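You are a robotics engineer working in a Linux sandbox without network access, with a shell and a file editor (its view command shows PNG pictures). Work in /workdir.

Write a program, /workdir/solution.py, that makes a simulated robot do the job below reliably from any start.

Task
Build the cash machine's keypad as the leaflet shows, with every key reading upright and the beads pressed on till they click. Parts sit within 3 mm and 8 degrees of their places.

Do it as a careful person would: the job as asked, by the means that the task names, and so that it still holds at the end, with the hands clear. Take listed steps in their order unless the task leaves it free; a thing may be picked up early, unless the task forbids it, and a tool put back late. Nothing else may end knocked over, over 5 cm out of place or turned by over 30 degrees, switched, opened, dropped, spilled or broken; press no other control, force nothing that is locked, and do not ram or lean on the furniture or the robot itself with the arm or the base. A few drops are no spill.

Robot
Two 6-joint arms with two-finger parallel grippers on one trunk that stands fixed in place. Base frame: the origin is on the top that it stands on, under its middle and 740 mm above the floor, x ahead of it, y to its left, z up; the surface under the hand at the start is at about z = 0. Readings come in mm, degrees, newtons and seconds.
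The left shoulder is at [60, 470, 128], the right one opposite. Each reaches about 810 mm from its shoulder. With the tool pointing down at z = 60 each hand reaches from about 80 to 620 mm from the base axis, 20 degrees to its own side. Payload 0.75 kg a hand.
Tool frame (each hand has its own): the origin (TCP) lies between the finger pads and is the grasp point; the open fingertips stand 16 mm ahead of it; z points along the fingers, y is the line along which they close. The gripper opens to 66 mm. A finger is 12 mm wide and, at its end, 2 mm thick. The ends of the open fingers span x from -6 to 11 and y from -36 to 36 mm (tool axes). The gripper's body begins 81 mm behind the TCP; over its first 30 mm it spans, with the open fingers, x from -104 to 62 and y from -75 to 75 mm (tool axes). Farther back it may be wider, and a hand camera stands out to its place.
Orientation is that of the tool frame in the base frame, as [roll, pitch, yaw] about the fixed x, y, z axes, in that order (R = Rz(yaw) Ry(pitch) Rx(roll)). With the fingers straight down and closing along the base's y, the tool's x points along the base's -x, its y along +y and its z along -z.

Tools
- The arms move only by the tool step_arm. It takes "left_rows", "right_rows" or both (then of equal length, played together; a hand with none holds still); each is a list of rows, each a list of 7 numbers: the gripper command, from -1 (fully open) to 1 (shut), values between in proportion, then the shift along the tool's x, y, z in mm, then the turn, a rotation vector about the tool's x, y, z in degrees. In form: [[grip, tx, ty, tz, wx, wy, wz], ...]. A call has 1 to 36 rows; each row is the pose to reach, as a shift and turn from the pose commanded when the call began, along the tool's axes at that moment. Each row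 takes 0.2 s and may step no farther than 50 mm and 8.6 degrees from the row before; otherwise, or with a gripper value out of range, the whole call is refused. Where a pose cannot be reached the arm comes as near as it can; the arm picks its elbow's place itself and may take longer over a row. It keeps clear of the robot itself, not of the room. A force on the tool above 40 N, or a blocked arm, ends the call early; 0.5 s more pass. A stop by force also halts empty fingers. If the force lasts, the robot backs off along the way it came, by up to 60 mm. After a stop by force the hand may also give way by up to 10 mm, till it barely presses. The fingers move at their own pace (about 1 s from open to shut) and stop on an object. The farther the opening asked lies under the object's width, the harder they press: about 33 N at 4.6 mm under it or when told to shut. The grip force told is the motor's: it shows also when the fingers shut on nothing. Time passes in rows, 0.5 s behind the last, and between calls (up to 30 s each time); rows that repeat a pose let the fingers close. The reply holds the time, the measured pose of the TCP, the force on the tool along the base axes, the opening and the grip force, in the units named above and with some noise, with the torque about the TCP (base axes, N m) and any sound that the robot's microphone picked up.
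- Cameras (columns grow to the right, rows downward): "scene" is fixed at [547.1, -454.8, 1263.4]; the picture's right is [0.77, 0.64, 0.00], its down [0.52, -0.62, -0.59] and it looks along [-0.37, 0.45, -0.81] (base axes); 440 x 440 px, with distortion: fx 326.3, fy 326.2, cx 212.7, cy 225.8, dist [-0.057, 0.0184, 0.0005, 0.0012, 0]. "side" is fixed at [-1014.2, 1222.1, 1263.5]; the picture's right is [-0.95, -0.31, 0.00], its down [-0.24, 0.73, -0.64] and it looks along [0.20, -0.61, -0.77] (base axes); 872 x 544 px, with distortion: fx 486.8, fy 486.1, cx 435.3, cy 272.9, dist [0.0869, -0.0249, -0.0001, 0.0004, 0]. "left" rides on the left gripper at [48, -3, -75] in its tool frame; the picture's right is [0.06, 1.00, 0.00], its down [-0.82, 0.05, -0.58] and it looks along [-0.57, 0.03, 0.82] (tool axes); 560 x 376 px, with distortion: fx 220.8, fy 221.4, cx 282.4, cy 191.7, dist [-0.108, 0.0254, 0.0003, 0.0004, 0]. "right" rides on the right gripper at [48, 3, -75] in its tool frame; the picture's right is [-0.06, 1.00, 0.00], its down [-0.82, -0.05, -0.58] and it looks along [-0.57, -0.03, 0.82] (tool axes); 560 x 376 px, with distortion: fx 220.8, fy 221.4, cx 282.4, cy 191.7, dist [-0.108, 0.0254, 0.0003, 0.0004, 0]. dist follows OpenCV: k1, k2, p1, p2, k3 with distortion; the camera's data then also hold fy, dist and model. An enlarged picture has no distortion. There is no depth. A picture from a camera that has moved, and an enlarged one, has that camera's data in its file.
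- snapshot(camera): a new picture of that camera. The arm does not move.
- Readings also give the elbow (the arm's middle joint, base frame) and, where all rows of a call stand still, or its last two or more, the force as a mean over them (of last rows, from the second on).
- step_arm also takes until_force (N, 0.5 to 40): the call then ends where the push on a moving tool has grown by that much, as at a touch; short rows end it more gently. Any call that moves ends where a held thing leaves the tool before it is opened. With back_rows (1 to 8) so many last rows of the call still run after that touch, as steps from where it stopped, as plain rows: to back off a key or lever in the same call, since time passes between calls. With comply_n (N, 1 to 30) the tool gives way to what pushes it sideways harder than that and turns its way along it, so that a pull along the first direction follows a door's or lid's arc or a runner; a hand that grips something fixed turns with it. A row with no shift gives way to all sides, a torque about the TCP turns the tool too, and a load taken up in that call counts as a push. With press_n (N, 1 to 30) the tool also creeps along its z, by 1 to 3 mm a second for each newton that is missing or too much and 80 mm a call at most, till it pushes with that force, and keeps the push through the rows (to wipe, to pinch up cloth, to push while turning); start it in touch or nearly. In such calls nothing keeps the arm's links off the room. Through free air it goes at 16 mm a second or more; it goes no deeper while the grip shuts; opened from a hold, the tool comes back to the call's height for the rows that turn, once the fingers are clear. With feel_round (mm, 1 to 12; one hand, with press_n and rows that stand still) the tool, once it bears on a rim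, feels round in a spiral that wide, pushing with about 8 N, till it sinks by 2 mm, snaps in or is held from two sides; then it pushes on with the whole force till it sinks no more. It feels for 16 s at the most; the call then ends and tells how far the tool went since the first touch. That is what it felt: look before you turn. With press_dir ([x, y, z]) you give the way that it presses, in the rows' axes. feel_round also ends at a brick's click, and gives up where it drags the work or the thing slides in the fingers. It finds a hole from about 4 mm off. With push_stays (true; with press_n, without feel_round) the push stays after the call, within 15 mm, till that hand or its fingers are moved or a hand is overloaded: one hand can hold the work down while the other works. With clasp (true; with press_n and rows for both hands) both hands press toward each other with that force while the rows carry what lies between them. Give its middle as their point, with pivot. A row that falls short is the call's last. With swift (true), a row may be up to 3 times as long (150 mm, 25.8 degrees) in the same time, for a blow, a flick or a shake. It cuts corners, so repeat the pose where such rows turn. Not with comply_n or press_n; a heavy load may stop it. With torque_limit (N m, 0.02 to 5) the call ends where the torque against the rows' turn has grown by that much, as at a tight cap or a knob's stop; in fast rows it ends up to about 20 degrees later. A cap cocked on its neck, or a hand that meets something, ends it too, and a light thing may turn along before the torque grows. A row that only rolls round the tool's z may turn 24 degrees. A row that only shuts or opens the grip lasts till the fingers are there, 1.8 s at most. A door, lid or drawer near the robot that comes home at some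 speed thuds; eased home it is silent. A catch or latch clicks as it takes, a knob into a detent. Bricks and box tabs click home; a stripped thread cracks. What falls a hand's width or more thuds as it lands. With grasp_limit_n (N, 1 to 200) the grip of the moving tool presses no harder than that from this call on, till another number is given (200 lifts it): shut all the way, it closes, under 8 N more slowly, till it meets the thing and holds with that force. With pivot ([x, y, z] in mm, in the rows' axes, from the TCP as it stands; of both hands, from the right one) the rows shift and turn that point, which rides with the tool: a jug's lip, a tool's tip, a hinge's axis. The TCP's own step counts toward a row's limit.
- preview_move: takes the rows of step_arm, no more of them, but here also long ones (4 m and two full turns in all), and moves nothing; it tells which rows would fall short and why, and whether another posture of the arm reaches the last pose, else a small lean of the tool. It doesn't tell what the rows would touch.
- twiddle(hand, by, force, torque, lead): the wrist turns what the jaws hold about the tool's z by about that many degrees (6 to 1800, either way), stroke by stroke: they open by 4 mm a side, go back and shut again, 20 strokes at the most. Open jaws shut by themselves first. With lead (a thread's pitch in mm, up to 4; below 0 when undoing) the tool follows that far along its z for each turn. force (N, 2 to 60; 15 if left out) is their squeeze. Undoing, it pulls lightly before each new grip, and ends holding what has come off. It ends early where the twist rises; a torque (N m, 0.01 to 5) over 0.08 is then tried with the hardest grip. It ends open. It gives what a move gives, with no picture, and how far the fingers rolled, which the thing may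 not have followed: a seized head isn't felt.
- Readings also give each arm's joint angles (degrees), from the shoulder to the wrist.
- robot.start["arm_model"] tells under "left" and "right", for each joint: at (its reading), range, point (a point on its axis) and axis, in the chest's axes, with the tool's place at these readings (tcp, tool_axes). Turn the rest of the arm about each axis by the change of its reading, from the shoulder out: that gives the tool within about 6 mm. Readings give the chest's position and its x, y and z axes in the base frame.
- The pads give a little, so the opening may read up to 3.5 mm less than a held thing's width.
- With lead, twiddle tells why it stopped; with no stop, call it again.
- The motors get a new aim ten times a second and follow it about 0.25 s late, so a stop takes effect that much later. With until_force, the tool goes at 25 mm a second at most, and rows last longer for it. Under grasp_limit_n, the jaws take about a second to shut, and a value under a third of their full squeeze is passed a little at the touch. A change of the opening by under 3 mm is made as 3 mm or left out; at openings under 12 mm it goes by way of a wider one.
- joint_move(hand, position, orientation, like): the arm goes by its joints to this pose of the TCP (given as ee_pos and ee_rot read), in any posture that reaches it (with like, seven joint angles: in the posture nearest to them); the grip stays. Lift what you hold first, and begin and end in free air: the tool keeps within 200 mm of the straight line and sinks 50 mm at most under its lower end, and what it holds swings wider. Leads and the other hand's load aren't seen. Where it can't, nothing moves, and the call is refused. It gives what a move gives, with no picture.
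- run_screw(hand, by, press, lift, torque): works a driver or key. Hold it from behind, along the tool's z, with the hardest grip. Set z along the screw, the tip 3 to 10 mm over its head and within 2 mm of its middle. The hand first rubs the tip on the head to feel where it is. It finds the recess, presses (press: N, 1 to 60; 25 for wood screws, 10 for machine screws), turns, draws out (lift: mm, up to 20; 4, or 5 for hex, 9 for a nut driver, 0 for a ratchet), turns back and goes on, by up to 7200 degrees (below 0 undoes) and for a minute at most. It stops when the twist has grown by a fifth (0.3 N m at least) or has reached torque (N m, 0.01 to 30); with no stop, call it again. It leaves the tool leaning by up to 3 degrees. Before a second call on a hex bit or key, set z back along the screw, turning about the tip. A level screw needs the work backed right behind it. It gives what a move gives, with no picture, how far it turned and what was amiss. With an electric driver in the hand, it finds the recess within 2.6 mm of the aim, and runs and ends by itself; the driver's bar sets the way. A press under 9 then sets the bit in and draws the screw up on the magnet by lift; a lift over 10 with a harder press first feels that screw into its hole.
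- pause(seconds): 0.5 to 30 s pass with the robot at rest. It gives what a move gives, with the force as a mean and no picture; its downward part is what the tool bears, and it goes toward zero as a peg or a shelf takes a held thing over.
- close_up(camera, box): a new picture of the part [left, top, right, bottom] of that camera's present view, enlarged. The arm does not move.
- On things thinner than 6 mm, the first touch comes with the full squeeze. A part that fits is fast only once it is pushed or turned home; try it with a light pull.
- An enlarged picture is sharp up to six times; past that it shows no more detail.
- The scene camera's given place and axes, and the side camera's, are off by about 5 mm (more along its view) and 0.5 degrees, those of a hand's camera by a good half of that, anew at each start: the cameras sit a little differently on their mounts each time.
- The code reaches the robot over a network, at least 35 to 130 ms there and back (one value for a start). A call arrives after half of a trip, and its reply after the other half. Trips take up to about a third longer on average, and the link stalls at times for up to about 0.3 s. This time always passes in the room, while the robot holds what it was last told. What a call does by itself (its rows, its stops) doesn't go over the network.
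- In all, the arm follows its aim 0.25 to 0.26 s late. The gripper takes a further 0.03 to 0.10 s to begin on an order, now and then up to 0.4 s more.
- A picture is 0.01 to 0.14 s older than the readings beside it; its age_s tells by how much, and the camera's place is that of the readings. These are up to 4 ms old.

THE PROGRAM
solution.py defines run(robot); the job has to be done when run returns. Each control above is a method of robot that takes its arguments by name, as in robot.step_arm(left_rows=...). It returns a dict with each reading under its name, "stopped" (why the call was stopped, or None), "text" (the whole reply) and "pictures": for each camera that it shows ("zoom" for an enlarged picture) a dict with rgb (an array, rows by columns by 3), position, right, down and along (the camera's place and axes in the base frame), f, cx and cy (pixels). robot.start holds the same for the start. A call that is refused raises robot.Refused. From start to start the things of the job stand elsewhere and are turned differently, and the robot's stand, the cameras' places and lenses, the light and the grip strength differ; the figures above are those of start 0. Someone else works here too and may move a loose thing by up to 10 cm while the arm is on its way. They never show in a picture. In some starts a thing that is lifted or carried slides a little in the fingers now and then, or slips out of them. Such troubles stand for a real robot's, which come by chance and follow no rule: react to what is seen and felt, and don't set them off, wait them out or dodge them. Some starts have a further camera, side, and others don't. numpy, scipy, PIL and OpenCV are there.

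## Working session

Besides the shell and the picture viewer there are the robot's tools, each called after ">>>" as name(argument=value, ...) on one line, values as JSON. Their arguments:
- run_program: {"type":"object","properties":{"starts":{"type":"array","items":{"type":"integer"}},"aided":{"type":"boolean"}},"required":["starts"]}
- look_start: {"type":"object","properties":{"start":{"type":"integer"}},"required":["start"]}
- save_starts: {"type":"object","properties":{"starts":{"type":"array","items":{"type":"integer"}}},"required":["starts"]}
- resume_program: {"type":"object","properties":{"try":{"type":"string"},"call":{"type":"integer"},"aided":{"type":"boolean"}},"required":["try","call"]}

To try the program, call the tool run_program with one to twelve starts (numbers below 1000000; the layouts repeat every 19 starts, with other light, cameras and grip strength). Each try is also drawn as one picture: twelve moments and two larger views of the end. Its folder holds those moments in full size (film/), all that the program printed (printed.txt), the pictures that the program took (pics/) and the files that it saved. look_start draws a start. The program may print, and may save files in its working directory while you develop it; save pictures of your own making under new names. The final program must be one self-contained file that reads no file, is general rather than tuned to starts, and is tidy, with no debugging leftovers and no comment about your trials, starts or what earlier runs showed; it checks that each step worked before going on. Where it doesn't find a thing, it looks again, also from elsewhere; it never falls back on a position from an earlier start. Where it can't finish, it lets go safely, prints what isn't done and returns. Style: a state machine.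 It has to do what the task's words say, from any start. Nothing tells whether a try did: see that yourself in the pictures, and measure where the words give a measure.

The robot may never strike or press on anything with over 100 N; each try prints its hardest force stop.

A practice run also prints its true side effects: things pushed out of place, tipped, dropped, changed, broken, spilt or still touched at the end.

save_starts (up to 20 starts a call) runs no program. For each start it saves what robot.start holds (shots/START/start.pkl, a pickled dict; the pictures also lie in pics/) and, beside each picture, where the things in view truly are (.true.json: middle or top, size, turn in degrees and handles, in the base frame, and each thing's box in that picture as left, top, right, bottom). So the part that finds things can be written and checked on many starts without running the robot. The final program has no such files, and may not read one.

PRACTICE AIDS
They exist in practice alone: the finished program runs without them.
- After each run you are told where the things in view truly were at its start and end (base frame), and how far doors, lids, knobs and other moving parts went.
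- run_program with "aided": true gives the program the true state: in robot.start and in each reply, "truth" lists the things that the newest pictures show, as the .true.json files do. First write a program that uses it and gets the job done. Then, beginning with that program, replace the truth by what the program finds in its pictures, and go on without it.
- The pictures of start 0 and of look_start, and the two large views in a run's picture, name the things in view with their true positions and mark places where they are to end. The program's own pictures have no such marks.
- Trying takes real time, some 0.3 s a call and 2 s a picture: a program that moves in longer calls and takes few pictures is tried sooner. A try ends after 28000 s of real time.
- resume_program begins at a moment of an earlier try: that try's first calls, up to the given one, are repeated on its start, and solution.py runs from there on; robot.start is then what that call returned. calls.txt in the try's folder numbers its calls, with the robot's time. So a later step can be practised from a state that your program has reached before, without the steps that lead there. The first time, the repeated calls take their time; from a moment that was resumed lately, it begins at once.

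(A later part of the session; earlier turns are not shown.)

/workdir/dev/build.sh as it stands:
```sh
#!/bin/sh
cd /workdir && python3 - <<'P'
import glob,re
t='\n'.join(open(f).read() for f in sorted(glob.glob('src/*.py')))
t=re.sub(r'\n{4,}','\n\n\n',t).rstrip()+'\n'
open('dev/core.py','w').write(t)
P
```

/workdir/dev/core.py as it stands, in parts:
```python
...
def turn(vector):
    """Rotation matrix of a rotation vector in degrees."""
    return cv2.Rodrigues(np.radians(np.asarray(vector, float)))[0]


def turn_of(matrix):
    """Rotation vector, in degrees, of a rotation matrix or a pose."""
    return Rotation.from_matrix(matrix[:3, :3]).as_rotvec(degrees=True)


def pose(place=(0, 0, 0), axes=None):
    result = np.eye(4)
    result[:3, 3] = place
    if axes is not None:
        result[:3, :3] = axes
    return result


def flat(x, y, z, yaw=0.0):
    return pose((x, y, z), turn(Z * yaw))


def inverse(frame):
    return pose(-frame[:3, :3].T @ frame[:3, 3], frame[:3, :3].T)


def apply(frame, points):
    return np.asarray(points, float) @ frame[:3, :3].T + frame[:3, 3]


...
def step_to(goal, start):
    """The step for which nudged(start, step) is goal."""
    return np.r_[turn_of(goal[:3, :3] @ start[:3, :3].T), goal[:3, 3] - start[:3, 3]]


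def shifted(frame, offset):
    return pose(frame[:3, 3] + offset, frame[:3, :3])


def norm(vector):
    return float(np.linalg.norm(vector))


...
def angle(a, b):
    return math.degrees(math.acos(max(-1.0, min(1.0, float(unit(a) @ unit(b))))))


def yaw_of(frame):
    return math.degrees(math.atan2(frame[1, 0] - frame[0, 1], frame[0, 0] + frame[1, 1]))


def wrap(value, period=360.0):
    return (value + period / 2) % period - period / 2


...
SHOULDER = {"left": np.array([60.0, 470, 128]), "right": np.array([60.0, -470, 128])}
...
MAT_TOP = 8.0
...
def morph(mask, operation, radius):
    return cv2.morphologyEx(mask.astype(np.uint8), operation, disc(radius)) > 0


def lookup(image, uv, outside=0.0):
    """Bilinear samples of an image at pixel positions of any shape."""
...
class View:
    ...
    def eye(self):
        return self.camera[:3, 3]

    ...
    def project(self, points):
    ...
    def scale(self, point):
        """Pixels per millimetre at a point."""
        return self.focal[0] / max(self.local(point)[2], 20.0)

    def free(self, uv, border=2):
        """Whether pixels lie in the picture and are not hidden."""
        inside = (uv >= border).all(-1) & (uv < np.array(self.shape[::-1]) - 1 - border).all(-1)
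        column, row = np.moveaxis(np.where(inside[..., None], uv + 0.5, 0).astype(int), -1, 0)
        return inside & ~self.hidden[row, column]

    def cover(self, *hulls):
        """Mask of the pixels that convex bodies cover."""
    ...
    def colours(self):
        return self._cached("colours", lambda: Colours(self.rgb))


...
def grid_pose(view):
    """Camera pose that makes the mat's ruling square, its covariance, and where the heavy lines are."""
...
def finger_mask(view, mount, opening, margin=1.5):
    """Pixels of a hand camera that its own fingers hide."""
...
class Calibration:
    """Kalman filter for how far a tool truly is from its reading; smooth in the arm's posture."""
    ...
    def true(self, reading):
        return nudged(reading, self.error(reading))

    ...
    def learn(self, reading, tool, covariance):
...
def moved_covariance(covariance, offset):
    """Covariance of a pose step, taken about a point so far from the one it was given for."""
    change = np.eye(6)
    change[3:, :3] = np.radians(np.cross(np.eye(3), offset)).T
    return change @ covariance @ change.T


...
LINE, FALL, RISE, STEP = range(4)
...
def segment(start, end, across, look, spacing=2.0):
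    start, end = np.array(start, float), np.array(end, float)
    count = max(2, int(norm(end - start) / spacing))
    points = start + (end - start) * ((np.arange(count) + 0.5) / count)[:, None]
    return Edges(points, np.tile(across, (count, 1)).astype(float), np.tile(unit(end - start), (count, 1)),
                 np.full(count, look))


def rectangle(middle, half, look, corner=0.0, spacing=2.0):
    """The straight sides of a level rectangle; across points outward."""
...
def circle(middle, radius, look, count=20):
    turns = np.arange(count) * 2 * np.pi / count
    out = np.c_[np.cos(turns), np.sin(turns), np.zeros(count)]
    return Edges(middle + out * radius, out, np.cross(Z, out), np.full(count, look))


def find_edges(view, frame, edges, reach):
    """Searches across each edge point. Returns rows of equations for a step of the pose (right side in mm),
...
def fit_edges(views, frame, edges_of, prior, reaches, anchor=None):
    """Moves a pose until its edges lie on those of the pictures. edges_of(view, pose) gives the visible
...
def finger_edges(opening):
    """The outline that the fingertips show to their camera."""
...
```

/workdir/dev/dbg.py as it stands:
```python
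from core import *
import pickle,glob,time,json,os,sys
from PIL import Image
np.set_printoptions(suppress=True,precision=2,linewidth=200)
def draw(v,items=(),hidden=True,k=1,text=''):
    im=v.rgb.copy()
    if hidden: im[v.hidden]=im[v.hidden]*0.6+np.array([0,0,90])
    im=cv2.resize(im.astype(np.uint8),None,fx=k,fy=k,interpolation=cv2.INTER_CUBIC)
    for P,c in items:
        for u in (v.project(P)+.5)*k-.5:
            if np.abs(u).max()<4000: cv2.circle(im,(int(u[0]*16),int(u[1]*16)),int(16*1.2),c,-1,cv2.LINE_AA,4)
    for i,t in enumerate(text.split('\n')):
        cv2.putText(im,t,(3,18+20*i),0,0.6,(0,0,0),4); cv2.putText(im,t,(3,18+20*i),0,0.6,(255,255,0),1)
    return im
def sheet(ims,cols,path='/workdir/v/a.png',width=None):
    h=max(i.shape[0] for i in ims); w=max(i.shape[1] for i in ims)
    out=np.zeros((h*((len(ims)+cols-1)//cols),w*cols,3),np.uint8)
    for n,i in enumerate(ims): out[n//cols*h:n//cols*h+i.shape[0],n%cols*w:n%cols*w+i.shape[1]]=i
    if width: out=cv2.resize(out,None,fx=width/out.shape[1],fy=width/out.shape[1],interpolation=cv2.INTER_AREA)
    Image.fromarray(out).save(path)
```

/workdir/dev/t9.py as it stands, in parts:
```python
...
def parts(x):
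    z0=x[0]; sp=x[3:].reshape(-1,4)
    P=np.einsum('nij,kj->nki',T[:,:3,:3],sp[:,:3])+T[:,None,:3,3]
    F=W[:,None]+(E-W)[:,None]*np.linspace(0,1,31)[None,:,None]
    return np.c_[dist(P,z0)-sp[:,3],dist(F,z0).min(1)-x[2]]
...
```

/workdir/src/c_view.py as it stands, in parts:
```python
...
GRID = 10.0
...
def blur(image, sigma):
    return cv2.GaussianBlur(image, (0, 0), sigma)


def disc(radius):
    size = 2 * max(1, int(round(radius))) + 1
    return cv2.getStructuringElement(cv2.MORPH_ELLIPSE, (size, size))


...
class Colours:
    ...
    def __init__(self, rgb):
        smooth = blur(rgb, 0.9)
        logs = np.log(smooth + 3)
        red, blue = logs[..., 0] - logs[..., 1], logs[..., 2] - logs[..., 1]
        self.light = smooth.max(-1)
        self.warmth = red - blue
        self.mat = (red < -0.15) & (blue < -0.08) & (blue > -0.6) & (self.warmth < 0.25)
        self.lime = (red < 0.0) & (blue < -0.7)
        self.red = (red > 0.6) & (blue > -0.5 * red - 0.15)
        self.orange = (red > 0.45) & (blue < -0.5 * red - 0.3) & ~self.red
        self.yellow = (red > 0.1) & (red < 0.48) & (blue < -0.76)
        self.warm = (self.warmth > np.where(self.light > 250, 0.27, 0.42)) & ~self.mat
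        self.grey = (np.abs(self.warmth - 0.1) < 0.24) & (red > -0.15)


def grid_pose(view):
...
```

```bash
cd /workdir; cat > src/f_parts.py <<'E'

# ---------------------------------------------------------------- the kit (as drawn in the leaflet)

HALF = {"key": (13, 13, 10.5), "cancel": (20, 15, 10.5), "confirm": (26, 15, 10.5), "switch": (10, 10, 6),
        "stick": (15, 9, 7.5), "bead": (8.5, 8.5, 7.5), "frame": (76, 102, 3)}
HALF = {kind: np.array(half, float) for kind, half in HALF.items()}
CORNERS = np.array(list(itertools.product((-1, 1), repeat=3)), float)
TONGUE_MIDDLE, TONGUE_HALF = np.array([-33.5, 0, 8.5]), np.array([48.5, 9, 1])
BASE_TOP = 32.0
FRAME_RACK = 20.0
POCKET_MIDDLE, POCKET_HALF = np.array([0, -55.0, 0]), np.array([57.8, 26.9])
POCKET_DEPTH, RECESS_DEPTH = 15.0, 3.0
PEGS = np.array([(62.0, 91, 0), (-62, 91, 0), (0, -92, 0)])
PEG_HEIGHT = 17.0
PLAY = 0.6
KEY_SEATS = {str(n + 1): np.array([38.0 - 38 * (n // 3), 66 - 38 * (n % 3), 0]) for n in range(9)}
KEY_SEATS.update(confirm=np.array([-25.0, -56, 0]), cancel=np.array([31.0, -56, 0]))
RECESSES = {"switch": np.array([-32.0, -56, -POCKET_DEPTH]), "stick": np.array([32.0, -56, -POCKET_DEPTH])}


def kind_of(name):
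    return "key" if name.isdigit() else name.split()[0]


def ring(radius, height, count=12):
    return circle(Z * height, radius, LINE, count).points


def rounded_box(half, radius):
    arcs = [corner[:2] * (half[:2] - radius + radius * np.array([math.cos(t), math.sin(t)]))
            for corner in CORNERS[::2] for t in np.radians([0, 45, 90])]
    return np.array([(x, y, z) for x, y in arcs for z in (-half[2], half[2])])


SOLIDS = {kind: [rounded_box(HALF[kind], 3.0)] for kind in ("key", "cancel", "confirm", "frame")}
SOLIDS["switch"] = [CORNERS * HALF["switch"], np.r_[ring(6, 6), ring(6, 9)]]
SOLIDS["stick"] = [CORNERS * HALF["stick"], TONGUE_MIDDLE + rounded_box(TONGUE_HALF, 8.0)]
SOLIDS["bead"] = [np.concatenate([ring(r, s * z, 16) for r, z in ((8.5, 1.5), (7.7, 4.8), (6, 7.5)) for s in (-1, 1)])]
BASE_SOLID = CORNERS * (76, 102, 12) - Z * 12


@dataclass(eq=False)
class Part:
    """A piece of the kit. Its pose is that of the middle of its block, with z up and x ahead when it is seated."""
    kind: str
    pose: np.ndarray
    name: str = None
    seated: bool = False

    @property
    def place(self):
        return self.pose[:3, 3]

    def solids(self, frame=None):
        return [apply(self.pose if frame is None else frame, solid) for solid in SOLIDS[self.kind]]


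def base_edges(view=None, frame=None):
    return rectangle(0 * Z, (76, 102), FALL, 10, 3) + rectangle(POCKET_MIDDLE, POCKET_HALF, RISE, 3)


def frame_edges(view=None, frame=None):
    edges = rectangle(3 * Z, HALF["frame"][:2], FALL, 10, 3)
    for name, seat in KEY_SEATS.items():
        edges += rectangle(seat + 3 * Z, HALF[kind_of(name)][:2] + PLAY, RISE, 4, 3)
    return edges
E
cat > src/h_bench.py <<'E'

# ---------------------------------------------------------------- the bench seen from above

class Chart:
    """A grid of cells over the bench; rows run along x."""

    LOW, HIGH = np.array([-60.0, -700]), np.array([760.0, 700])

    def __init__(self, cell):
        self.cell = cell
        self.shape = tuple(((self.HIGH - self.LOW) / cell).astype(int))

    def spots(self, cells):
        return self.LOW + self.cell * np.asarray(cells, float)

    def cells(self, points):
        return np.round((np.asarray(points)[..., :2] - self.LOW) / self.cell).astype(int)

    def fill(self, image, points, value):
        cv2.fillConvexPoly(image, cv2.convexHull(self.cells(points)[:, ::-1].astype(np.int32)), value)

    def mask(self, *hulls):
        image = np.zeros(self.shape, np.uint8)
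        for points in hulls:
            self.fill(image, points, 1)
        return image > 0

    def share(self, views, height, mask_of, screens=()):
        """For each cell, the share of the views that show mask_of(view) at that height over it."""
        total, weight = np.zeros((2,) + self.shape, np.float32)
        spots = self.spots(np.moveaxis(np.indices(self.shape), 0, -1))
        for view in views:
            rise = view.eye[2] - height
            distance = np.sqrt(((spots - view.eye[:2]) ** 2).sum(-1) + rise ** 2)
            near = distance < 1.7 * rise
            points = np.c_[spots[near], np.full(near.sum(), height)]
            uv = view.project(points)
            clear = view.free(uv) & (view.local(points)[:, 2] > 0.5 * distance[near])
            clear &= lookup(view.cover(*screens).astype(np.float32), uv) < 0.5
            trust = clear * (rise / distance[near]) ** 4
            total[near] += trust * lookup(mask_of(view).astype(np.float32), uv)
            weight[near] += trust
        return total / (weight + 1e-3)


def find_mat(views, chart):
    """Low and high corner of the mat, or None."""
    green = morph(chart.share(views, MAT_TOP, lambda view: view.colours.mat) > 0.5, cv2.MORPH_OPEN, 3)
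    if green.sum() * chart.cell ** 2 < 40000:
        return None
    spots = chart.spots(np.argwhere(green))
    limits = np.percentile(spots, [0.1, 99.9], axis=0)
    for axis, end, reach in itertools.product((0, 1), (0, 1), (6.0, 3.0)):
        ends = np.c_[limits, [MAT_TOP] * 2]
        ends[:, axis] = limits[end, axis]
        side = segment(*ends, np.eye(3)[axis] * (2 * end - 1), RISE, 4.0)
        moves = []
        for view in views:
            if (view.eye[axis] - limits[end, axis]) * (2 * end - 1) < 30:
                design, miss, found, _ = find_edges(view, np.eye(4), side, reach)
                found &= np.abs(design[:, 3 + axis]) > 0.6
                moves += list(miss[found] / design[found, 3 + axis])
        if len(moves) > 10:
            limits[end, axis] += np.median(moves)
    return limits


def find_plate(views, chart, card, holes, edges_of, heights):
    """Fit of a card plate as large as the frame, with or without the key holes, in a chart of card colour."""
    reach = int(145 / chart.cell)
    spots = np.moveaxis(np.indices((2 * reach + 1,) * 2) - reach, 0, -1) * chart.cell
    padded = cv2.copyMakeBorder(card, *(reach,) * 4, cv2.BORDER_CONSTANT)
    guesses = []
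    for yaw in range(-180, 180, 6):
        local = spots @ turn(Z * yaw)[:2, :2]
        outside = (np.abs(local) - HALF["frame"][:2]).max(-1)
        in_holes = np.any([(np.abs(local - seat[:2]) < HALF[kind_of(name)][:2] - 2).all(-1)
                           for name, seat in KEY_SEATS.items()], 0)
        body, rim = (outside < 0) & ~in_holes, (outside > 0) & (outside < 14)
        pattern = body / body.sum() - rim / rim.sum() + (-1 if holes else 1) * in_holes / in_holes.sum()
        score = cv2.matchTemplate(padded, pattern.astype(np.float32), cv2.TM_CCORR)
        guesses.append((score.max(), yaw, chart.spots(np.unravel_index(score.argmax(), score.shape))))
    _, yaw, spot = max(guesses, key=lambda guess: guess[0])
    views = sorted(views, key=lambda view: -view.free(view.project(apply(flat(*spot, 20), BASE_SOLID * 0.7))).sum()
                   * view.scale((*spot, 20)))[:5]
    fits = [fit_edges(views, flat(*spot, height, yaw + half_turn), edges_of, (0.3, 0.3, 5, 6, 6, 1), (7, 4, 2, 1.5))
            for half_turn in (0, 180) for height in heights]
    return max(fits, key=lambda fit: fit.support)
E
sh dev/build.sh; cd dev; cat > t1.py <<'E'
from dbg import *
def load(s):
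    D=pickle.load(open(f'../runs/011_start{s}/survey.pkl','rb')); V=[]; out=[]
    for side,(gm,L) in D.items():
        m=shifted(gm,-2.5*X); vs=[]
        for rd,w,v in L:
            v.rgb=v.rgb.astype(np.float32); v.camera=m; v.hidden[:]=False; v._cache={}; vs.append(v)
        f=fit_edges(vs,np.eye(4),lambda v,p:finger_edges(w),(.4,.4,.4,4,4,4),(6,3,2,1,.7))
        m=inverse(f.pose)@m; out.append((step_to(f.pose,np.eye(4)),round(f.support,2)))
        for rd,w,v in L:
            v.hidden=finger_mask(v,m,w); v.camera=rd@m; v.pred=v.camera; v.g=grid_pose(v); v.side=side; v.rd=rd; v.m=m; V.append(v)
    ph=[np.angle(sum(np.exp(2j*np.pi*(v.pred[a,3]-v.g[0][a,3]+v.g[2][a])/50) for v in V if v.g and v.g[2][a] is not None))*50/2/np.pi for a in (0,1)]
    G=[]
    for v in V:
        if v.g and None not in v.g[2]:
            c=v.g[0].copy(); c[:2,3]=v.pred[:2,3]+wrap(c[:2,3]-v.g[2]+ph-v.pred[:2,3],50); v.camera=c; G.append(v)
    return G,out,ph,V
if __name__=='__main__':
  for s in (0,1,2,3,5,6,8,10,13,14,16,18):
    t=time.time(); G,out,ph,V=load(s); t1=time.time()
    ch=Chart(2.0); mat=find_mat(G,ch); t2=time.time()
    c4=Chart(4.0); card=c4.share(G,28,lambda v:v.colours.warm&~v.colours.yellow&~v.colours.red)*c4.mask(np.array([(x,y) for x in mat[:,0]+(-40,30) for y in mat[:,1]+(-40,40)]))
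    b=find_plate(G,c4,card,False,base_edges,(32,)); f=find_plate(G,c4,card,True,frame_edges,(23,11)); t3=time.time()
    print(s,*out[0],*out[1],np.array(ph),len(G),'\n   ',mat.ravel(),b.pose[:3,3],turn_of(b.pose),round(b.support,2),f.pose[:3,3],turn_of(f.pose),round(f.support,2),np.diff([t,t1,t2,t3]))
    for v in V: v._cache={}; v.rgb=v.rgb.astype(np.uint8)
    pickle.dump((G,V,mat,b,f),open(f'/tmp/sv{s}.pkl','wb'))
E
python3 t1.py
```

```text
0 [ 0.24 -0.18  0.11  1.68 -1.05 -3.06] 0.97 [-0.27  0.1   0.02  1.72  2.03  0.26] 0.98 [-10.43  21.55] 14 
    [ 170.18 -348.64  449.51  431.15] [284.79  29.61  32.48] [ 0.09 -0.38 -0.08] 0.41 [ 354.   -213.07   23.7 ] [ 0.15 -0.49  0.02] 0.66 [1.43 0.44 1.14]
1 [ 0.37 -0.27  0.33 -1.86 -1.91 -0.66] 0.99 [-0.21 -0.56 -0.42 -0.71  0.21 -2.76] 0.94 [-8.86 14.67] 16 
    [ 221.61 -504.08  500.62  274.07] [ 405.36 -371.02   26.  ] [   2.2     0.06 -179.93] 0.59 [ 405.03 -369.7    25.03] [-0.12 -0.25 -0.06] 0.66 [1.48 0.49 1.09]
2 [ 0.42 -0.06  0.19  3.16 -0.6   1.  ] 0.97 [ 0.05 -0.23 -0.05  0.81 -2.79 -1.62] 0.96 [-11.65  21.  ] 15 
    [ 168.96 -447.95  448.19  330.81] [283.64 -58.51  32.42] [ 0.03 -0.29 -0.14] 0.9 [ 353.49 -313.36   23.82] [-0.24 -0.31  0.04] 0.74 [1.5  0.53 1.15]
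3 [ 0.37 -0.14  0.17  3.14 -0.96  0.67] 0.98 [-0.1  -0.27 -0.03  2.29  0.47 -3.84] 0.97 [-7.76 17.73] 14 
    [ 222.68 -501.21  501.73  276.93] [ 406.27 -366.29   27.75] [-0.58 -0.58 -0.05] 0.49 [ 406.31 -366.51   25.03] [-0.21 -0.2  -0.01] 0.7 [1.38 0.44 1.09]
5 [ 0.15 -0.04  0.28  2.4  -1.19 -4.34] 0.97 [-0.54  0.01 -0.27 -3.33 -2.04  3.63] 0.96 [-12.38  20.76] 14 
    [ 168.18 -448.33  447.44  330.74] [282.92 -59.07  32.19] [ 0.21 -0.27 -0.03] 0.94 [ 352.74 -313.76   23.42] [-0.13 -0.44 -0.01] 0.76 [1.56 0.47 1.19]
6 [ 0.12 -0.19  0.27  0.77 -1.01  2.36] 0.95 [-0.02 -0.06  0.2   0.06 -2.29  1.84] 0.97 [-8.43 20.26] 13 
    [ 172.06 -398.8   451.38  380.09] [286.82  -9.52  32.44] [ 0.17 -0.14 -0.02] 0.86 [ 356.71 -263.6    22.41] [-0.71 -1.15  0.06] 0.69 [1.51 0.45 1.2 ]
8 [ 0.27 -0.18  0.36 -0.28 -2.4   0.83] 0.96 [-0.71  0.03 -0.1  -1.37  0.44 -1.26] 0.98 [-11.86  17.99] 15 
    [ 218.72 -501.13  497.61  277.32] [ 333.44 -111.6    31.97] [ 0.09 -0.43 -0.05] 0.88 [ 402.58 -366.54   24.16] [ 0.05 -0.33 -0.02] 0.79 [1.54 0.49 1.17]
10 [ 0.5  -0.21  0.23 -0.09 -0.58  2.57] 0.99 [-0.33  0.05 -0.18  2.49 -4.6  -5.37] 0.97 [-11.69  20.09] 16 
    [ 218.7  -350.18  497.8   429.46] [333.78  40.41  32.07] [ 0.08 -0.47 -0.08] 0.91 [ 403.01 -214.17   22.85] [-0.66 -1.22  0.06] 0.71 [1.5  0.54 1.17]
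13 [ 0.44  0.04  0.16  3.65 -1.96  3.28] 0.97 [-0.22 -0.33 -0.03  2.49 -2.43 -2.93] 0.93 [-12.64  19.93] 16 
    [ 217.88 -499.15  496.92  279.53] [ 402.14 -366.14   24.82] [   2.98    0.   -179.97] 0.57 [ 401.76 -364.55   24.62] [ 0.05 -0.24 -0.03] 0.72 [1.54 0.64 1.11]
14 [ 0.2  -0.51  0.04  3.65  1.42  3.48] 0.97 [ 0.09  0.06 -0.08  5.2  -1.55 -3.82] 0.94 [-7.64 20.63] 16 
    [ 222.87 -498.39  501.76  280.  ] [ 406.28 -365.52   29.96] [  -0.39    3.76 -179.72] 0.54 [ 406.99 -363.81   24.21] [ 0.03 -0.08  0.03] 0.73 [1.44 0.51 1.13]
16 [ 0.06 -0.2   0.54 -3.86 -3.84  1.25] 0.99 [-0.23 -0.03  0.01  0.8   1.63  1.33] 0.94 [-11.01  22.23] 15 
    [ 169.64 -496.66  448.95  281.94] [ 284.45 -107.37   32.12] [ 0.04 -0.34  0.05] 0.85 [ 354.   -361.94   24.19] [-0.23  0.04  0.01] 0.7 [1.56 0.51 1.15]
18 [ 0.46 -0.13 -1.32 -0.74  1.31 -2.81] 0.73 [-0.08 -0.36 -0.25  0.35  0.31 -0.62] 0.95 [-8.8 23.4] 16 
    [ 221.67 -396.2   500.72  383.22] [ 405.69 -262.09   26.03] [ -2.15   0.32 179.95] 0.56 [ 405.76 -260.76   24.24] [-0.2  -0.45  0.04] 0.67 [1.44 0.5  1.11]
```

```bash
cd /workdir/dev; cat > t2.py <<'E'
from dbg import *
def ld(s):
    G,V,mat,b,f=pickle.load(open(f'/tmp/sv{s}.pkl','rb'))
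    for v in V: v.rgb=v.rgb.astype(np.float32)
    return G,V,mat,b,f
if __name__=='__main__':
  ims=[]
  for s in (0,1,13,18):
    G,V,mat,b,f=ld(s); ch=Chart(2.0)
    rgb=np.stack([ch.share(G,28,lambda v:v.rgb[...,k]) for k in range(3)],-1)
    c=np.stack([ch.share(G,28,lambda v:getattr(v.colours,k)) for k in ('warm','mat','yellow')],-1)*255
    ims+=[i[320:10:-1,650:50:-1].astype(np.uint8) for i in (rgb,c)]
  sheet(ims,2)
E
python3 t2.py
```

```text
(no output)
```

View /workdir/v/a.png

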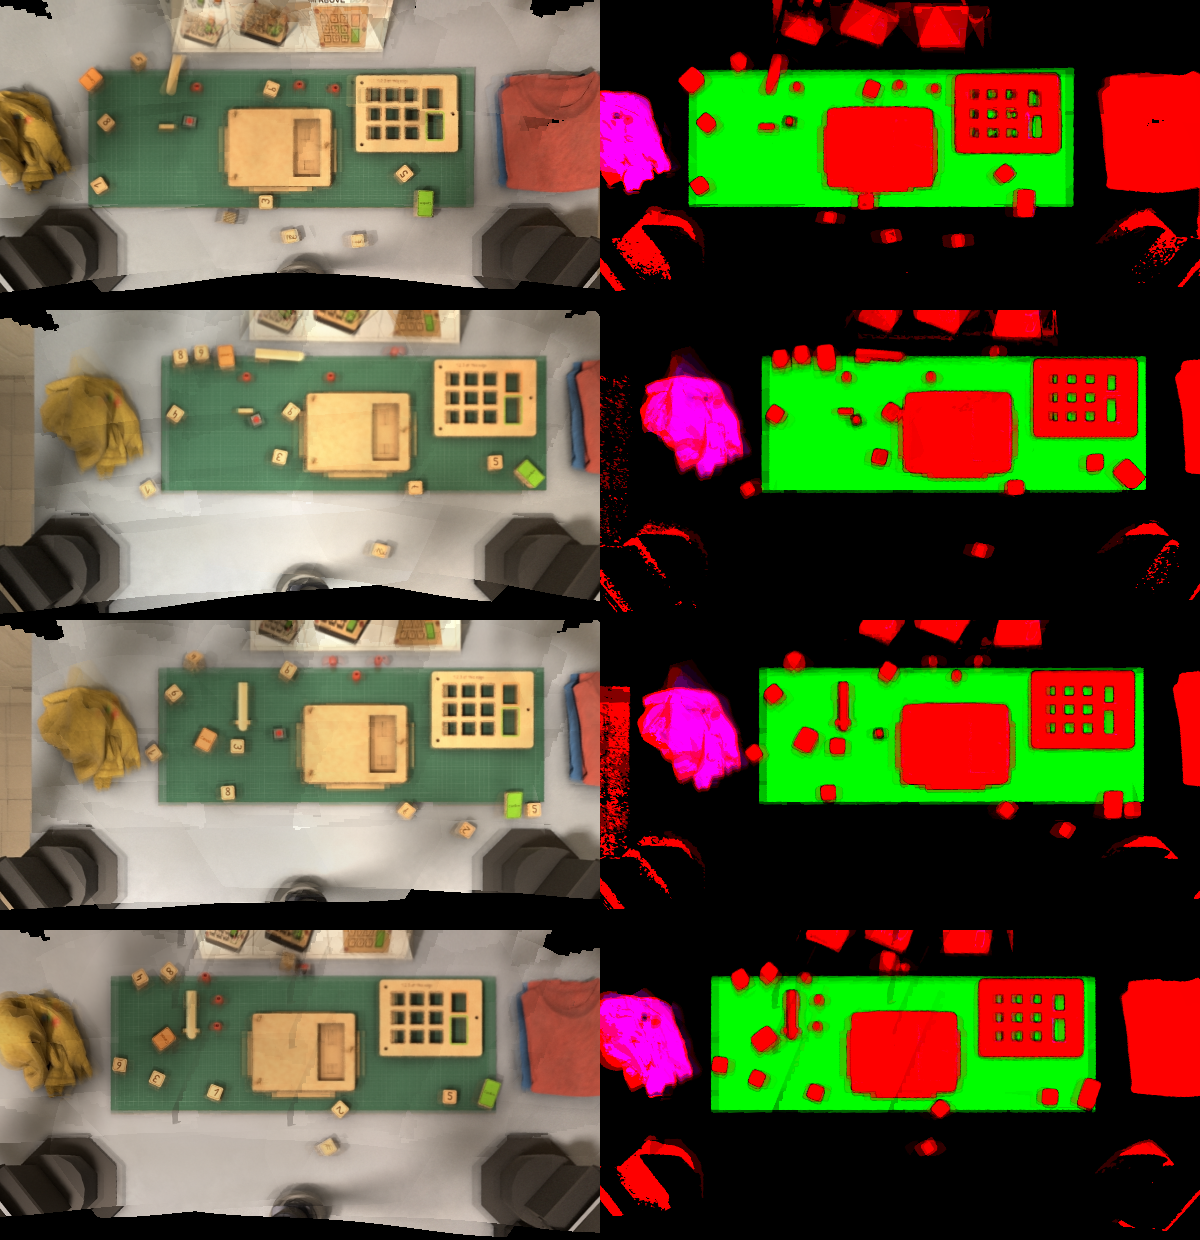

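```bash
cd /workdir; python3 - <<'E'
t=open('src/h_bench.py').read()
t=t.replace('''(0.3, 0.3, 5, 6, 6, 1), (7, 4, 2, 1.5))''','''(0.1, 0.1, 5, 6, 6, 0.4), (9, 5, 3, 1.5))''')
t+='''

def bright_card(view):
    colours = view.colours
    card = colours.warm & ~colours.yellow & ~colours.red & ~view.hidden
    return card & (colours.light > 0.7 * np.percentile(colours.light[card], 85)) if card.any() else card


def coloured(view):
    """Pixels that are neither mat nor table."""
    colours = view.colours
    return colours.warm | colours.lime | colours.red | colours.black


class Bench:
    """What is known of the bench. Its frame is the robot's, made square and level with the mat's ruling."""

    LEAFLET_GAP, LEAFLET_HALF, LEAFLET_SLOPE, LEAFLET_TOP = 38.0, 215.0, 1.88, 275.0

    def __init__(self):
        self.lines = None
        self.mat = None
        self.base = None
        self.parts = []
        self.chart = Chart(2.0)
        self.unexplained = np.zeros(self.chart.shape, bool)
        self.clutter = np.zeros(self.chart.shape, np.float32)

    def anchor(self, views, grids):
        """Places the mat's heavy lines where the read camera poses put them on average."""
        phases = [np.exp(2j * np.pi * (view.eye[:2] - grid[0][:2, 3] + grid[2]) / (5 * GRID))
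                  for view, grid in zip(views, grids) if grid and None not in grid[2]]
        if phases:
            self.lines = np.angle(np.sum(phases, 0)) / (2 * np.pi) * 5 * GRID

    def register(self, arm, reading, view, grid):
        """Corrects a view's camera and the arm's calibration by the mat's ruling; returns whether it could."""
        expected = arm.calibration.true(reading) @ arm.mount
        view.camera = expected
        if grid is None or self.lines is None:
            return False
        camera, covariance, heavy = grid[0].copy(), grid[1], grid[2]
        doubt = moved_covariance(arm.calibration.doubt(reading), expected[:3, 3] - reading[:3, 3]) + covariance
        for axis in range(2):
            offset = camera[axis, 3] + self.lines[axis] - expected[axis, 3]
            if doubt[3 + axis, 3 + axis] < 1.5 ** 2:
                camera[axis, 3] = expected[axis, 3] + wrap(offset, GRID)
            elif heavy[axis] is not None:
                camera[axis, 3] = expected[axis, 3] + wrap(offset - heavy[axis], 5 * GRID)
            else:
                return False
        surprise = step_to(camera, expected)
        if surprise @ np.linalg.solve(doubt, surprise) > 80:
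            return False
        tool = camera @ inverse(arm.mount)
        arm.calibration.learn(reading, tool, moved_covariance(covariance, tool[:3, 3] - camera[:3, 3]))
        view.camera = arm.calibration.true(reading) @ arm.mount
        return True

    def part(self, name):
        return next((part for part in self.parts if part.name == name), None)

    def work_area(self, margin):
        (near, right), (far, left) = self.mat
        return self.chart.mask(np.array([(x, y) for x in (50, far + margin) for y in (right - margin, left + margin)]))

    def map_plates(self, views):
        """Finds the mat and the base if they are not known yet, and the frame while it is loose."""
        if self.mat is None:
            self.mat = find_mat(views, self.chart)
            if self.mat is None:
                return
        coarse = Chart(4.0)
        card = coarse.share(views, BASE_TOP - 3, bright_card) * self.work_area(35)[::2, ::2][:coarse.shape[0]]
        frame = self.part("frame")
        if not (frame and frame.seated):
            free = card if self.base is None else card * ~coarse.mask(apply(self.base, BASE_SOLID))
            fit = find_plate(views, coarse, free, True, frame_edges, (FRAME_RACK + 3, MAT_TOP + 3))
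            self.parts = [part for part in self.parts if part is not frame]
            if fit.support > 0.5:
                self.parts.append(Part("frame", fit.pose, "frame"))
                card *= ~coarse.mask(*self.parts[-1].solids())
        if self.base is None:
            fit = find_plate(views, coarse, card, False, base_edges, (BASE_TOP,))
            if fit.support > 0.65:
                self.base = flat(*fit.pose[:2, 3], BASE_TOP, yaw_of(fit.pose))

    def map_loose_things(self, views):
        """Charts where small things lie, and how high the large ones may be."""
        plates = [apply(self.base, BASE_SOLID)] + [part.solids()[0] for part in self.parts if part.kind == "frame"]
        shares = [self.chart.share(views, height, coloured, plates) for height in (8, 19)]
        filled = (np.maximum(*shares) > 0.62) & (self.fixed_heights(self.chart) < 12)
        filled &= ~morph(self.chart.mask(*plates), cv2.MORPH_DILATE, 2)
        large = morph(morph(filled, cv2.MORPH_CLOSE, 1), cv2.MORPH_OPEN, 14) & ~self.work_area(-25)
        for _ in range(4):
            large = morph(large, cv2.MORPH_DILATE, 1) & filled | large
        depth = cv2.distanceTransform(large.astype(np.uint8), cv2.DIST_L2, 3) * self.chart.cell
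        self.clutter = np.where(large, np.minimum(14 + 1.5 * depth, 75), 0).astype(np.float32)
        self.unexplained = morph(filled & ~large & self.work_area(70), cv2.MORPH_OPEN, 1)
        for part in self.parts:
            self.explain(part)

    def explain(self, part):
        self.unexplained &= ~morph(self.chart.mask(*part.solids()), cv2.MORPH_DILATE, 3)

    def leads(self):
        """Middles of the unexplained patches, with their radii."""
        depth = cv2.distanceTransform(self.unexplained.astype(np.uint8), cv2.DIST_L2, 5)
        depth, leads = blur(depth, 1.0) * self.chart.cell, []
        while depth.max() > 3.0:
            row, column = np.unravel_index(depth.argmax(), depth.shape)
            leads.append((self.chart.spots((row, column)), float(depth.max())))
            cv2.circle(depth, (int(column), int(row)), int(max(depth.max() + 8, 15) / self.chart.cell), 0, -1)
        return leads

    def ground(self, spot):
        """Height of the mat or the table at a spot."""
        return MAT_TOP if (spot[:2] > self.mat[0]).all() and (spot[:2] < self.mat[1]).all() else 0.0

    def fixed_heights(self, chart):
        """Height chart of the robot's own feet, the mat, the leaflet and the base with its jig."""
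        heights = np.zeros(chart.shape, np.float32)
        if self.base is not None:
            (near, right), (far, left) = self.mat
            chart.fill(heights, np.array([(near, right), (near, left), (far, right), (far, left)]), MAT_TOP)
            rows, columns = (chart.LOW[axis] + chart.cell * np.arange(chart.shape[axis]) for axis in range(2))
            wedge = np.clip((rows - far - self.LEAFLET_GAP) * self.LEAFLET_SLOPE, 0, self.LEAFLET_TOP)
            np.maximum(heights, wedge[:, None] * (np.abs(columns - self.base[1, 3]) < self.LEAFLET_HALF), out=heights)
            chart.fill(heights, apply(self.base, CORNERS * (85, 111, 0)), BASE_TOP - 8)
            chart.fill(heights, apply(self.base, BASE_SOLID), BASE_TOP)
            chart.fill(heights, apply(self.base, POCKET_MIDDLE + CORNERS * (*POCKET_HALF, 0)), BASE_TOP - POCKET_DEPTH)
            for peg in PEGS:
                chart.fill(heights, apply(self.base, peg + ring(4, 0)), BASE_TOP + PEG_HEIGHT)
        for foot in SHOULDER.values():
            chart.fill(heights, foot + ring(108, 0, 24), 35)
            chart.fill(heights, foot + ring(68, 0, 24), 170)
        chart.fill(heights, ring(52, 0, 24), 25)
        chart.fill(heights, ring(36, 0, 24), 900)
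        return heights

    def terrain(self, without=None):
        chart = Chart(1.0)
        heights = self.fixed_heights(chart)
        others = np.maximum(self.clutter, self.unexplained * np.float32(30))
        np.maximum(heights, cv2.resize(others, chart.shape[::-1], interpolation=cv2.INTER_NEAREST), out=heights)
        things = np.zeros_like(heights)
        solids = [solid for part in self.parts if part is not without for solid in part.solids()]
        for solid in sorted(solids, key=lambda solid: solid[:, 2].max()):
            chart.fill(things, solid, float(solid[:, 2].max()))
        return Terrain(chart, np.maximum(heights, things))


class Terrain:
    """The height of whatever stands on each spot of the bench."""

    def __init__(self, chart, heights):
        self.chart = chart
        self._spread = {0: heights}

    def heights(self, points, spread):
        """Greatest height within so many millimetres of each point."""
        if spread not in self._spread:
            self._spread[spread] = cv2.dilate(self._spread[0], disc(spread))
        cells = np.clip(self.chart.cells(points), 0, np.array(self.chart.shape) - 1)
        return self._spread[spread][cells[..., 0], cells[..., 1]]

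    def clearance(self, points, spread, floor=0.0):
        return (points[..., 2] - np.maximum(self.heights(points, spread), floor)).min(-1)
'''
open('src/h_bench.py','w').write(t)
t=open('src/c_view.py').read()
t=t.replace('''        self.grey = (np.abs(self.warmth - 0.1) < 0.24) & (red > -0.15)
''','''        self.grey = (np.abs(self.warmth - 0.1) < 0.24) & (red > -0.15)
        self.black = (red > -0.15) & (self.light < 0.3 * np.percentile(self.light[::4, ::4], 80))
''')
open('src/c_view.py','w').write(t)
t=open('src/e_edges.py').read()
t+='''

def fit_mount(arm, views):
    """Corrects the camera's place on the hand by where it sees the open fingers; returns whether it could."""
    edges = finger_edges(arm.opening)
    for view in views:
        view.camera, view.hidden = arm.mount, np.zeros(view.shape, bool)
    fits = [fit_edges(views[1::3], pose(start), lambda *_: edges, (0.4, 0.4, 0.4, 4, 4, 4), (5, 3, 2, 1, 0.7), np.eye(4))
            for start in ((0, 0, 0), (4, 3, 0), (4, -3, 0), (-4, 3, 0), (-4, -3, 0))]
    best = max(fits, key=lambda fit: fit.support)
    if best.support > 0.7:
        arm.mount = inverse(best.pose) @ arm.mount
    hidden = finger_mask(views[0], arm.mount, arm.opening)
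    for view in views:
        view.hidden = hidden
    return best.support > 0.7
'''
open('src/e_edges.py','w').write(t)
E
sh dev/build.sh; cd dev; cat > t1.py <<'E'
from dbg import *
class FA:
    def __init__(s,side,gm,w): s.side=side; s.calibration=Calibration(side); s.mount=shifted(gm,-2.5*X); s.opening=w
def load(s,verbose=False):
    D=pickle.load(open(f'../runs/011_start{s}/survey.pkl','rb')); S=[]; B=Bench()
    for side,(gm,L) in D.items():
        a=FA(side,gm,L[0][1])
        for rd,w,v in L: v.rgb=v.rgb.astype(np.float32); v._cache={}
        m=a.mount; ok=fit_mount(a,[v for _,_,v in L])
        if verbose: print(ok,step_to(a.mount,m))
        for rd,w,v in L: v.camera=rd@a.mount; S.append((a,rd,v,grid_pose(v)))
    B.anchor([x[2] for x in S],[x[3] for x in S]); ok=[]
    for a,rd,v,g in S:
        e=a.calibration.true(rd)@a.mount; sd=np.sqrt(np.diag(a.calibration.doubt(rd)))
        ok.append(B.register(a,rd,v,g))
        if verbose: print(ok[-1],step_to(v.camera,e),sd,None if g is None else np.sqrt(np.diag(g[1])))
    for (a,rd,v,g),k in zip(S,ok):
        if not k: v.camera=a.calibration.true(rd)@a.mount
    V=[x[2] for x in S]; B.map_plates([v for v,k in zip(V,ok) if k]); B.map_loose_things(V)
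    return B,V,ok
def truth(s): 
    T={}
    for f in glob.glob(f'../shots/{s}/pics/*.true.json'):
        d=json.load(open(f)); d=d if isinstance(d,list) else d['things']
        for t in d: T[(t['name'],tuple(t['centre']))]=t
    return list(T.values())
if __name__=='__main__':
  ims=[]
  for s in (0,1,2,3,5,6,8,10,13,14,16,18):
    t=time.time(); B,V,ok=load(s,s==18); L=B.leads(); T=truth(s); F=B.part('frame')
    off=F.place[:2]-[t for t in T if 'frame' in t['name']][0]['centre'][:2]
    miss=[(t['name'],round(min(norm(p-off-t['centre'][:2]) for p,r in L))) for t in T if 'frame' not in t['name']]
    print(s,sum(ok),B.base[:3,3],round(yaw_of(B.base),2),F.place,turn_of(F.pose),len(L),[m for m in miss if m[1]>7],round(time.time()-t,1))
    h=B.terrain()._spread[0]; im=np.stack([np.clip(h*3,0,255)]*3,-1).astype(np.uint8)
    for p,r in L: cv2.circle(im,tuple(int(x) for x in Chart(1.).cells(p)[::-1]),int(r),(255,0,0),2)
    ims.append(cv2.resize(im[660:40:-1,1300:100:-1],None,fx=.45,fy=.45,interpolation=cv2.INTER_AREA))
  sheet(ims,3)
E
python3 t1.py
```

```text
0 14 [283.97  42.02  32.  ] -0.02 [ 353.96 -213.06   22.92] [ 0.09 -0.12 -0.04] 26 [] 4.0
1 16 [ 336.35 -114.69   32.  ] -0.02 [ 404.92 -369.75   24.94] [-0.03 -0.1  -0.07] 35 [('spring stick', 10)] 4.4
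2 15 [283.65 -58.27  32.  ] -0.2 [ 353.79 -313.43   23.33] [-0.09 -0.17  0.05] 25 [('spring stick', 10)] 4.2
3 14 [ 337.67 -111.85   32.  ] -0.02 [ 406.23 -366.62   24.99] [-0.1  -0.08 -0.01] 22 [('confirm key', 10)] 4.2
5 14 [283.   -59.22  32.  ] -0.07 [ 353.06 -314.16   23.34] [-0.03 -0.17  0.01] 26 [('spring stick', 11)] 3.8
6 14 [286.94  -9.18  32.  ] -0.03 [ 357.15 -263.58   23.08] [-0.48 -0.05  0.05] 27 [('spring stick', 8)] 4.2
8 15 [ 333.33 -111.44   32.  ] -0.05 [ 402.46 -366.42   24.12] [ 0.03 -0.18 -0.05] 28 [('spring stick', 12)] 4.2
10 16 [333.78  40.46  32.  ] -0.09 [ 403.23 -214.3    23.45] [-0.03 -0.26  0.17] 28 [] 4.0
13 16 [ 332.91 -109.62   32.  ] 0.01 [ 401.87 -364.45   23.87] [-0.16 -0.33 -0.1 ] 27 [('confirm key', 9)] 4.5
14 16 [ 337.71 -109.05   32.  ] 0.03 [ 406.9  -363.92   24.19] [ 0.01 -0.05  0.03] 26 [] 4.4
16 14 [ 284.97 -107.76   32.  ] 0.02 [ 354.75 -362.43   24.35] [-0.08 -0.03  0.  ] 26 [('spring stick', 9)] 4.7
True [-0.02 -0.08 -0.01  3.84 -4.74 -6.3 ]
True [ 0.02  0.3   0.25 -0.75 -0.11  0.37]
True [ 1.14 -3.09 -0.47  1.85  0.29 -1.5 ] [ 4.48  4.13  4.25 16.51 16.13 18.84] [0.23 0.3  0.11 1.3  1.6  1.83]
True [ 0.05 -0.1  -0.07 -0.79  0.44 -1.68] [0.36 0.38 0.27 1.76 3.14 2.03] [0.14 0.14 0.05 0.7  0.83 0.65]
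True [ 0.04 -0.03 -0.04 -0.33 -0.04  0.17] [0.17 0.21 0.09 1.02 0.99 1.24] [0.09 0.16 0.04 0.93 0.55 0.37]
True [-0.04 -0.06 -0.01  0.13 -0.35 -0.18] [0.12 0.15 0.1  0.86 0.66 0.8 ] [0.1  0.27 0.05 1.46 0.57 0.6 ]
True [-0.23 -0.2   0.06 -0.78  0.86  1.18] [0.26 0.23 0.15 1.85 1.76 1.98] [0.05 0.18 0.03 0.91 0.39 0.35]
True [-0.02 -0.    0.01 -0.23 -0.03 -0.06] [0.08 0.12 0.08 0.66 0.47 0.53] [0.04 0.1  0.03 0.56 0.34 0.17]
True [-0.04  0.07  0.    0.14  0.15  0.23] [0.09 0.12 0.07 0.65 0.63 0.53] [0.03 0.08 0.02 0.47 0.3  0.21]
True [ 0.03  0.   -0.01 -0.05  0.37  0.38] [0.09 0.12 0.09 0.65 0.56 0.57] [0.17 0.27 0.1  1.31 1.3  1.27]
True [ 2.21  1.59 -1.16 -1.1   1.13  4.24] [ 4.47  4.13  4.25 16.51 16.09 18.86] [0.32 0.42 0.18 2.16 2.22 1.65]
True [-0.09 -0.01 -0.07 -0.68  1.19 -1.16] [0.4  0.46 0.3  2.2  3.51 1.95] [0.12 0.34 0.05 1.77 0.61 0.82]
True [-0.01  0.14  0.03  1.01 -0.09  1.11] [0.15 0.34 0.09 1.49 0.9  1.35] [0.09 0.15 0.03 0.85 0.52 0.38]
True [ 0.    0.02 -0.02  0.21  0.8  -0.81] [0.12 0.16 0.1  0.87 0.68 0.83] [0.08 0.26 0.05 1.36 0.47 0.66]
True [ 0.24 -0.28 -0.03 -0.94 -1.66  1.7 ] [0.26 0.23 0.15 1.84 1.8  2.  ] [0.08 0.14 0.04 0.77 0.44 0.43]
True [ 0.02 -0.01  0.03  0.22 -0.18  0.11] [0.09 0.12 0.08 0.67 0.47 0.62] [0.03 0.07 0.01 0.38 0.24 0.1 ]
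True [-0.04  0.1   0.01  0.35  0.58  0.19] [0.09 0.11 0.07 0.63 0.62 0.53] [0.03 0.05 0.01 0.3  0.24 0.15]
True [ 0.02 -0.01 -0.03  0.06  0.13  0.06] [0.09 0.11 0.09 0.61 0.54 0.56] [0.5  0.42 0.22 1.66 3.15 2.81]
18 16 [334.95  -8.55  32.  ] 0.05 [ 404.34 -262.82   24.2 ] [-0.13 -0.25  0.1 ] 28 [] 4.5
```

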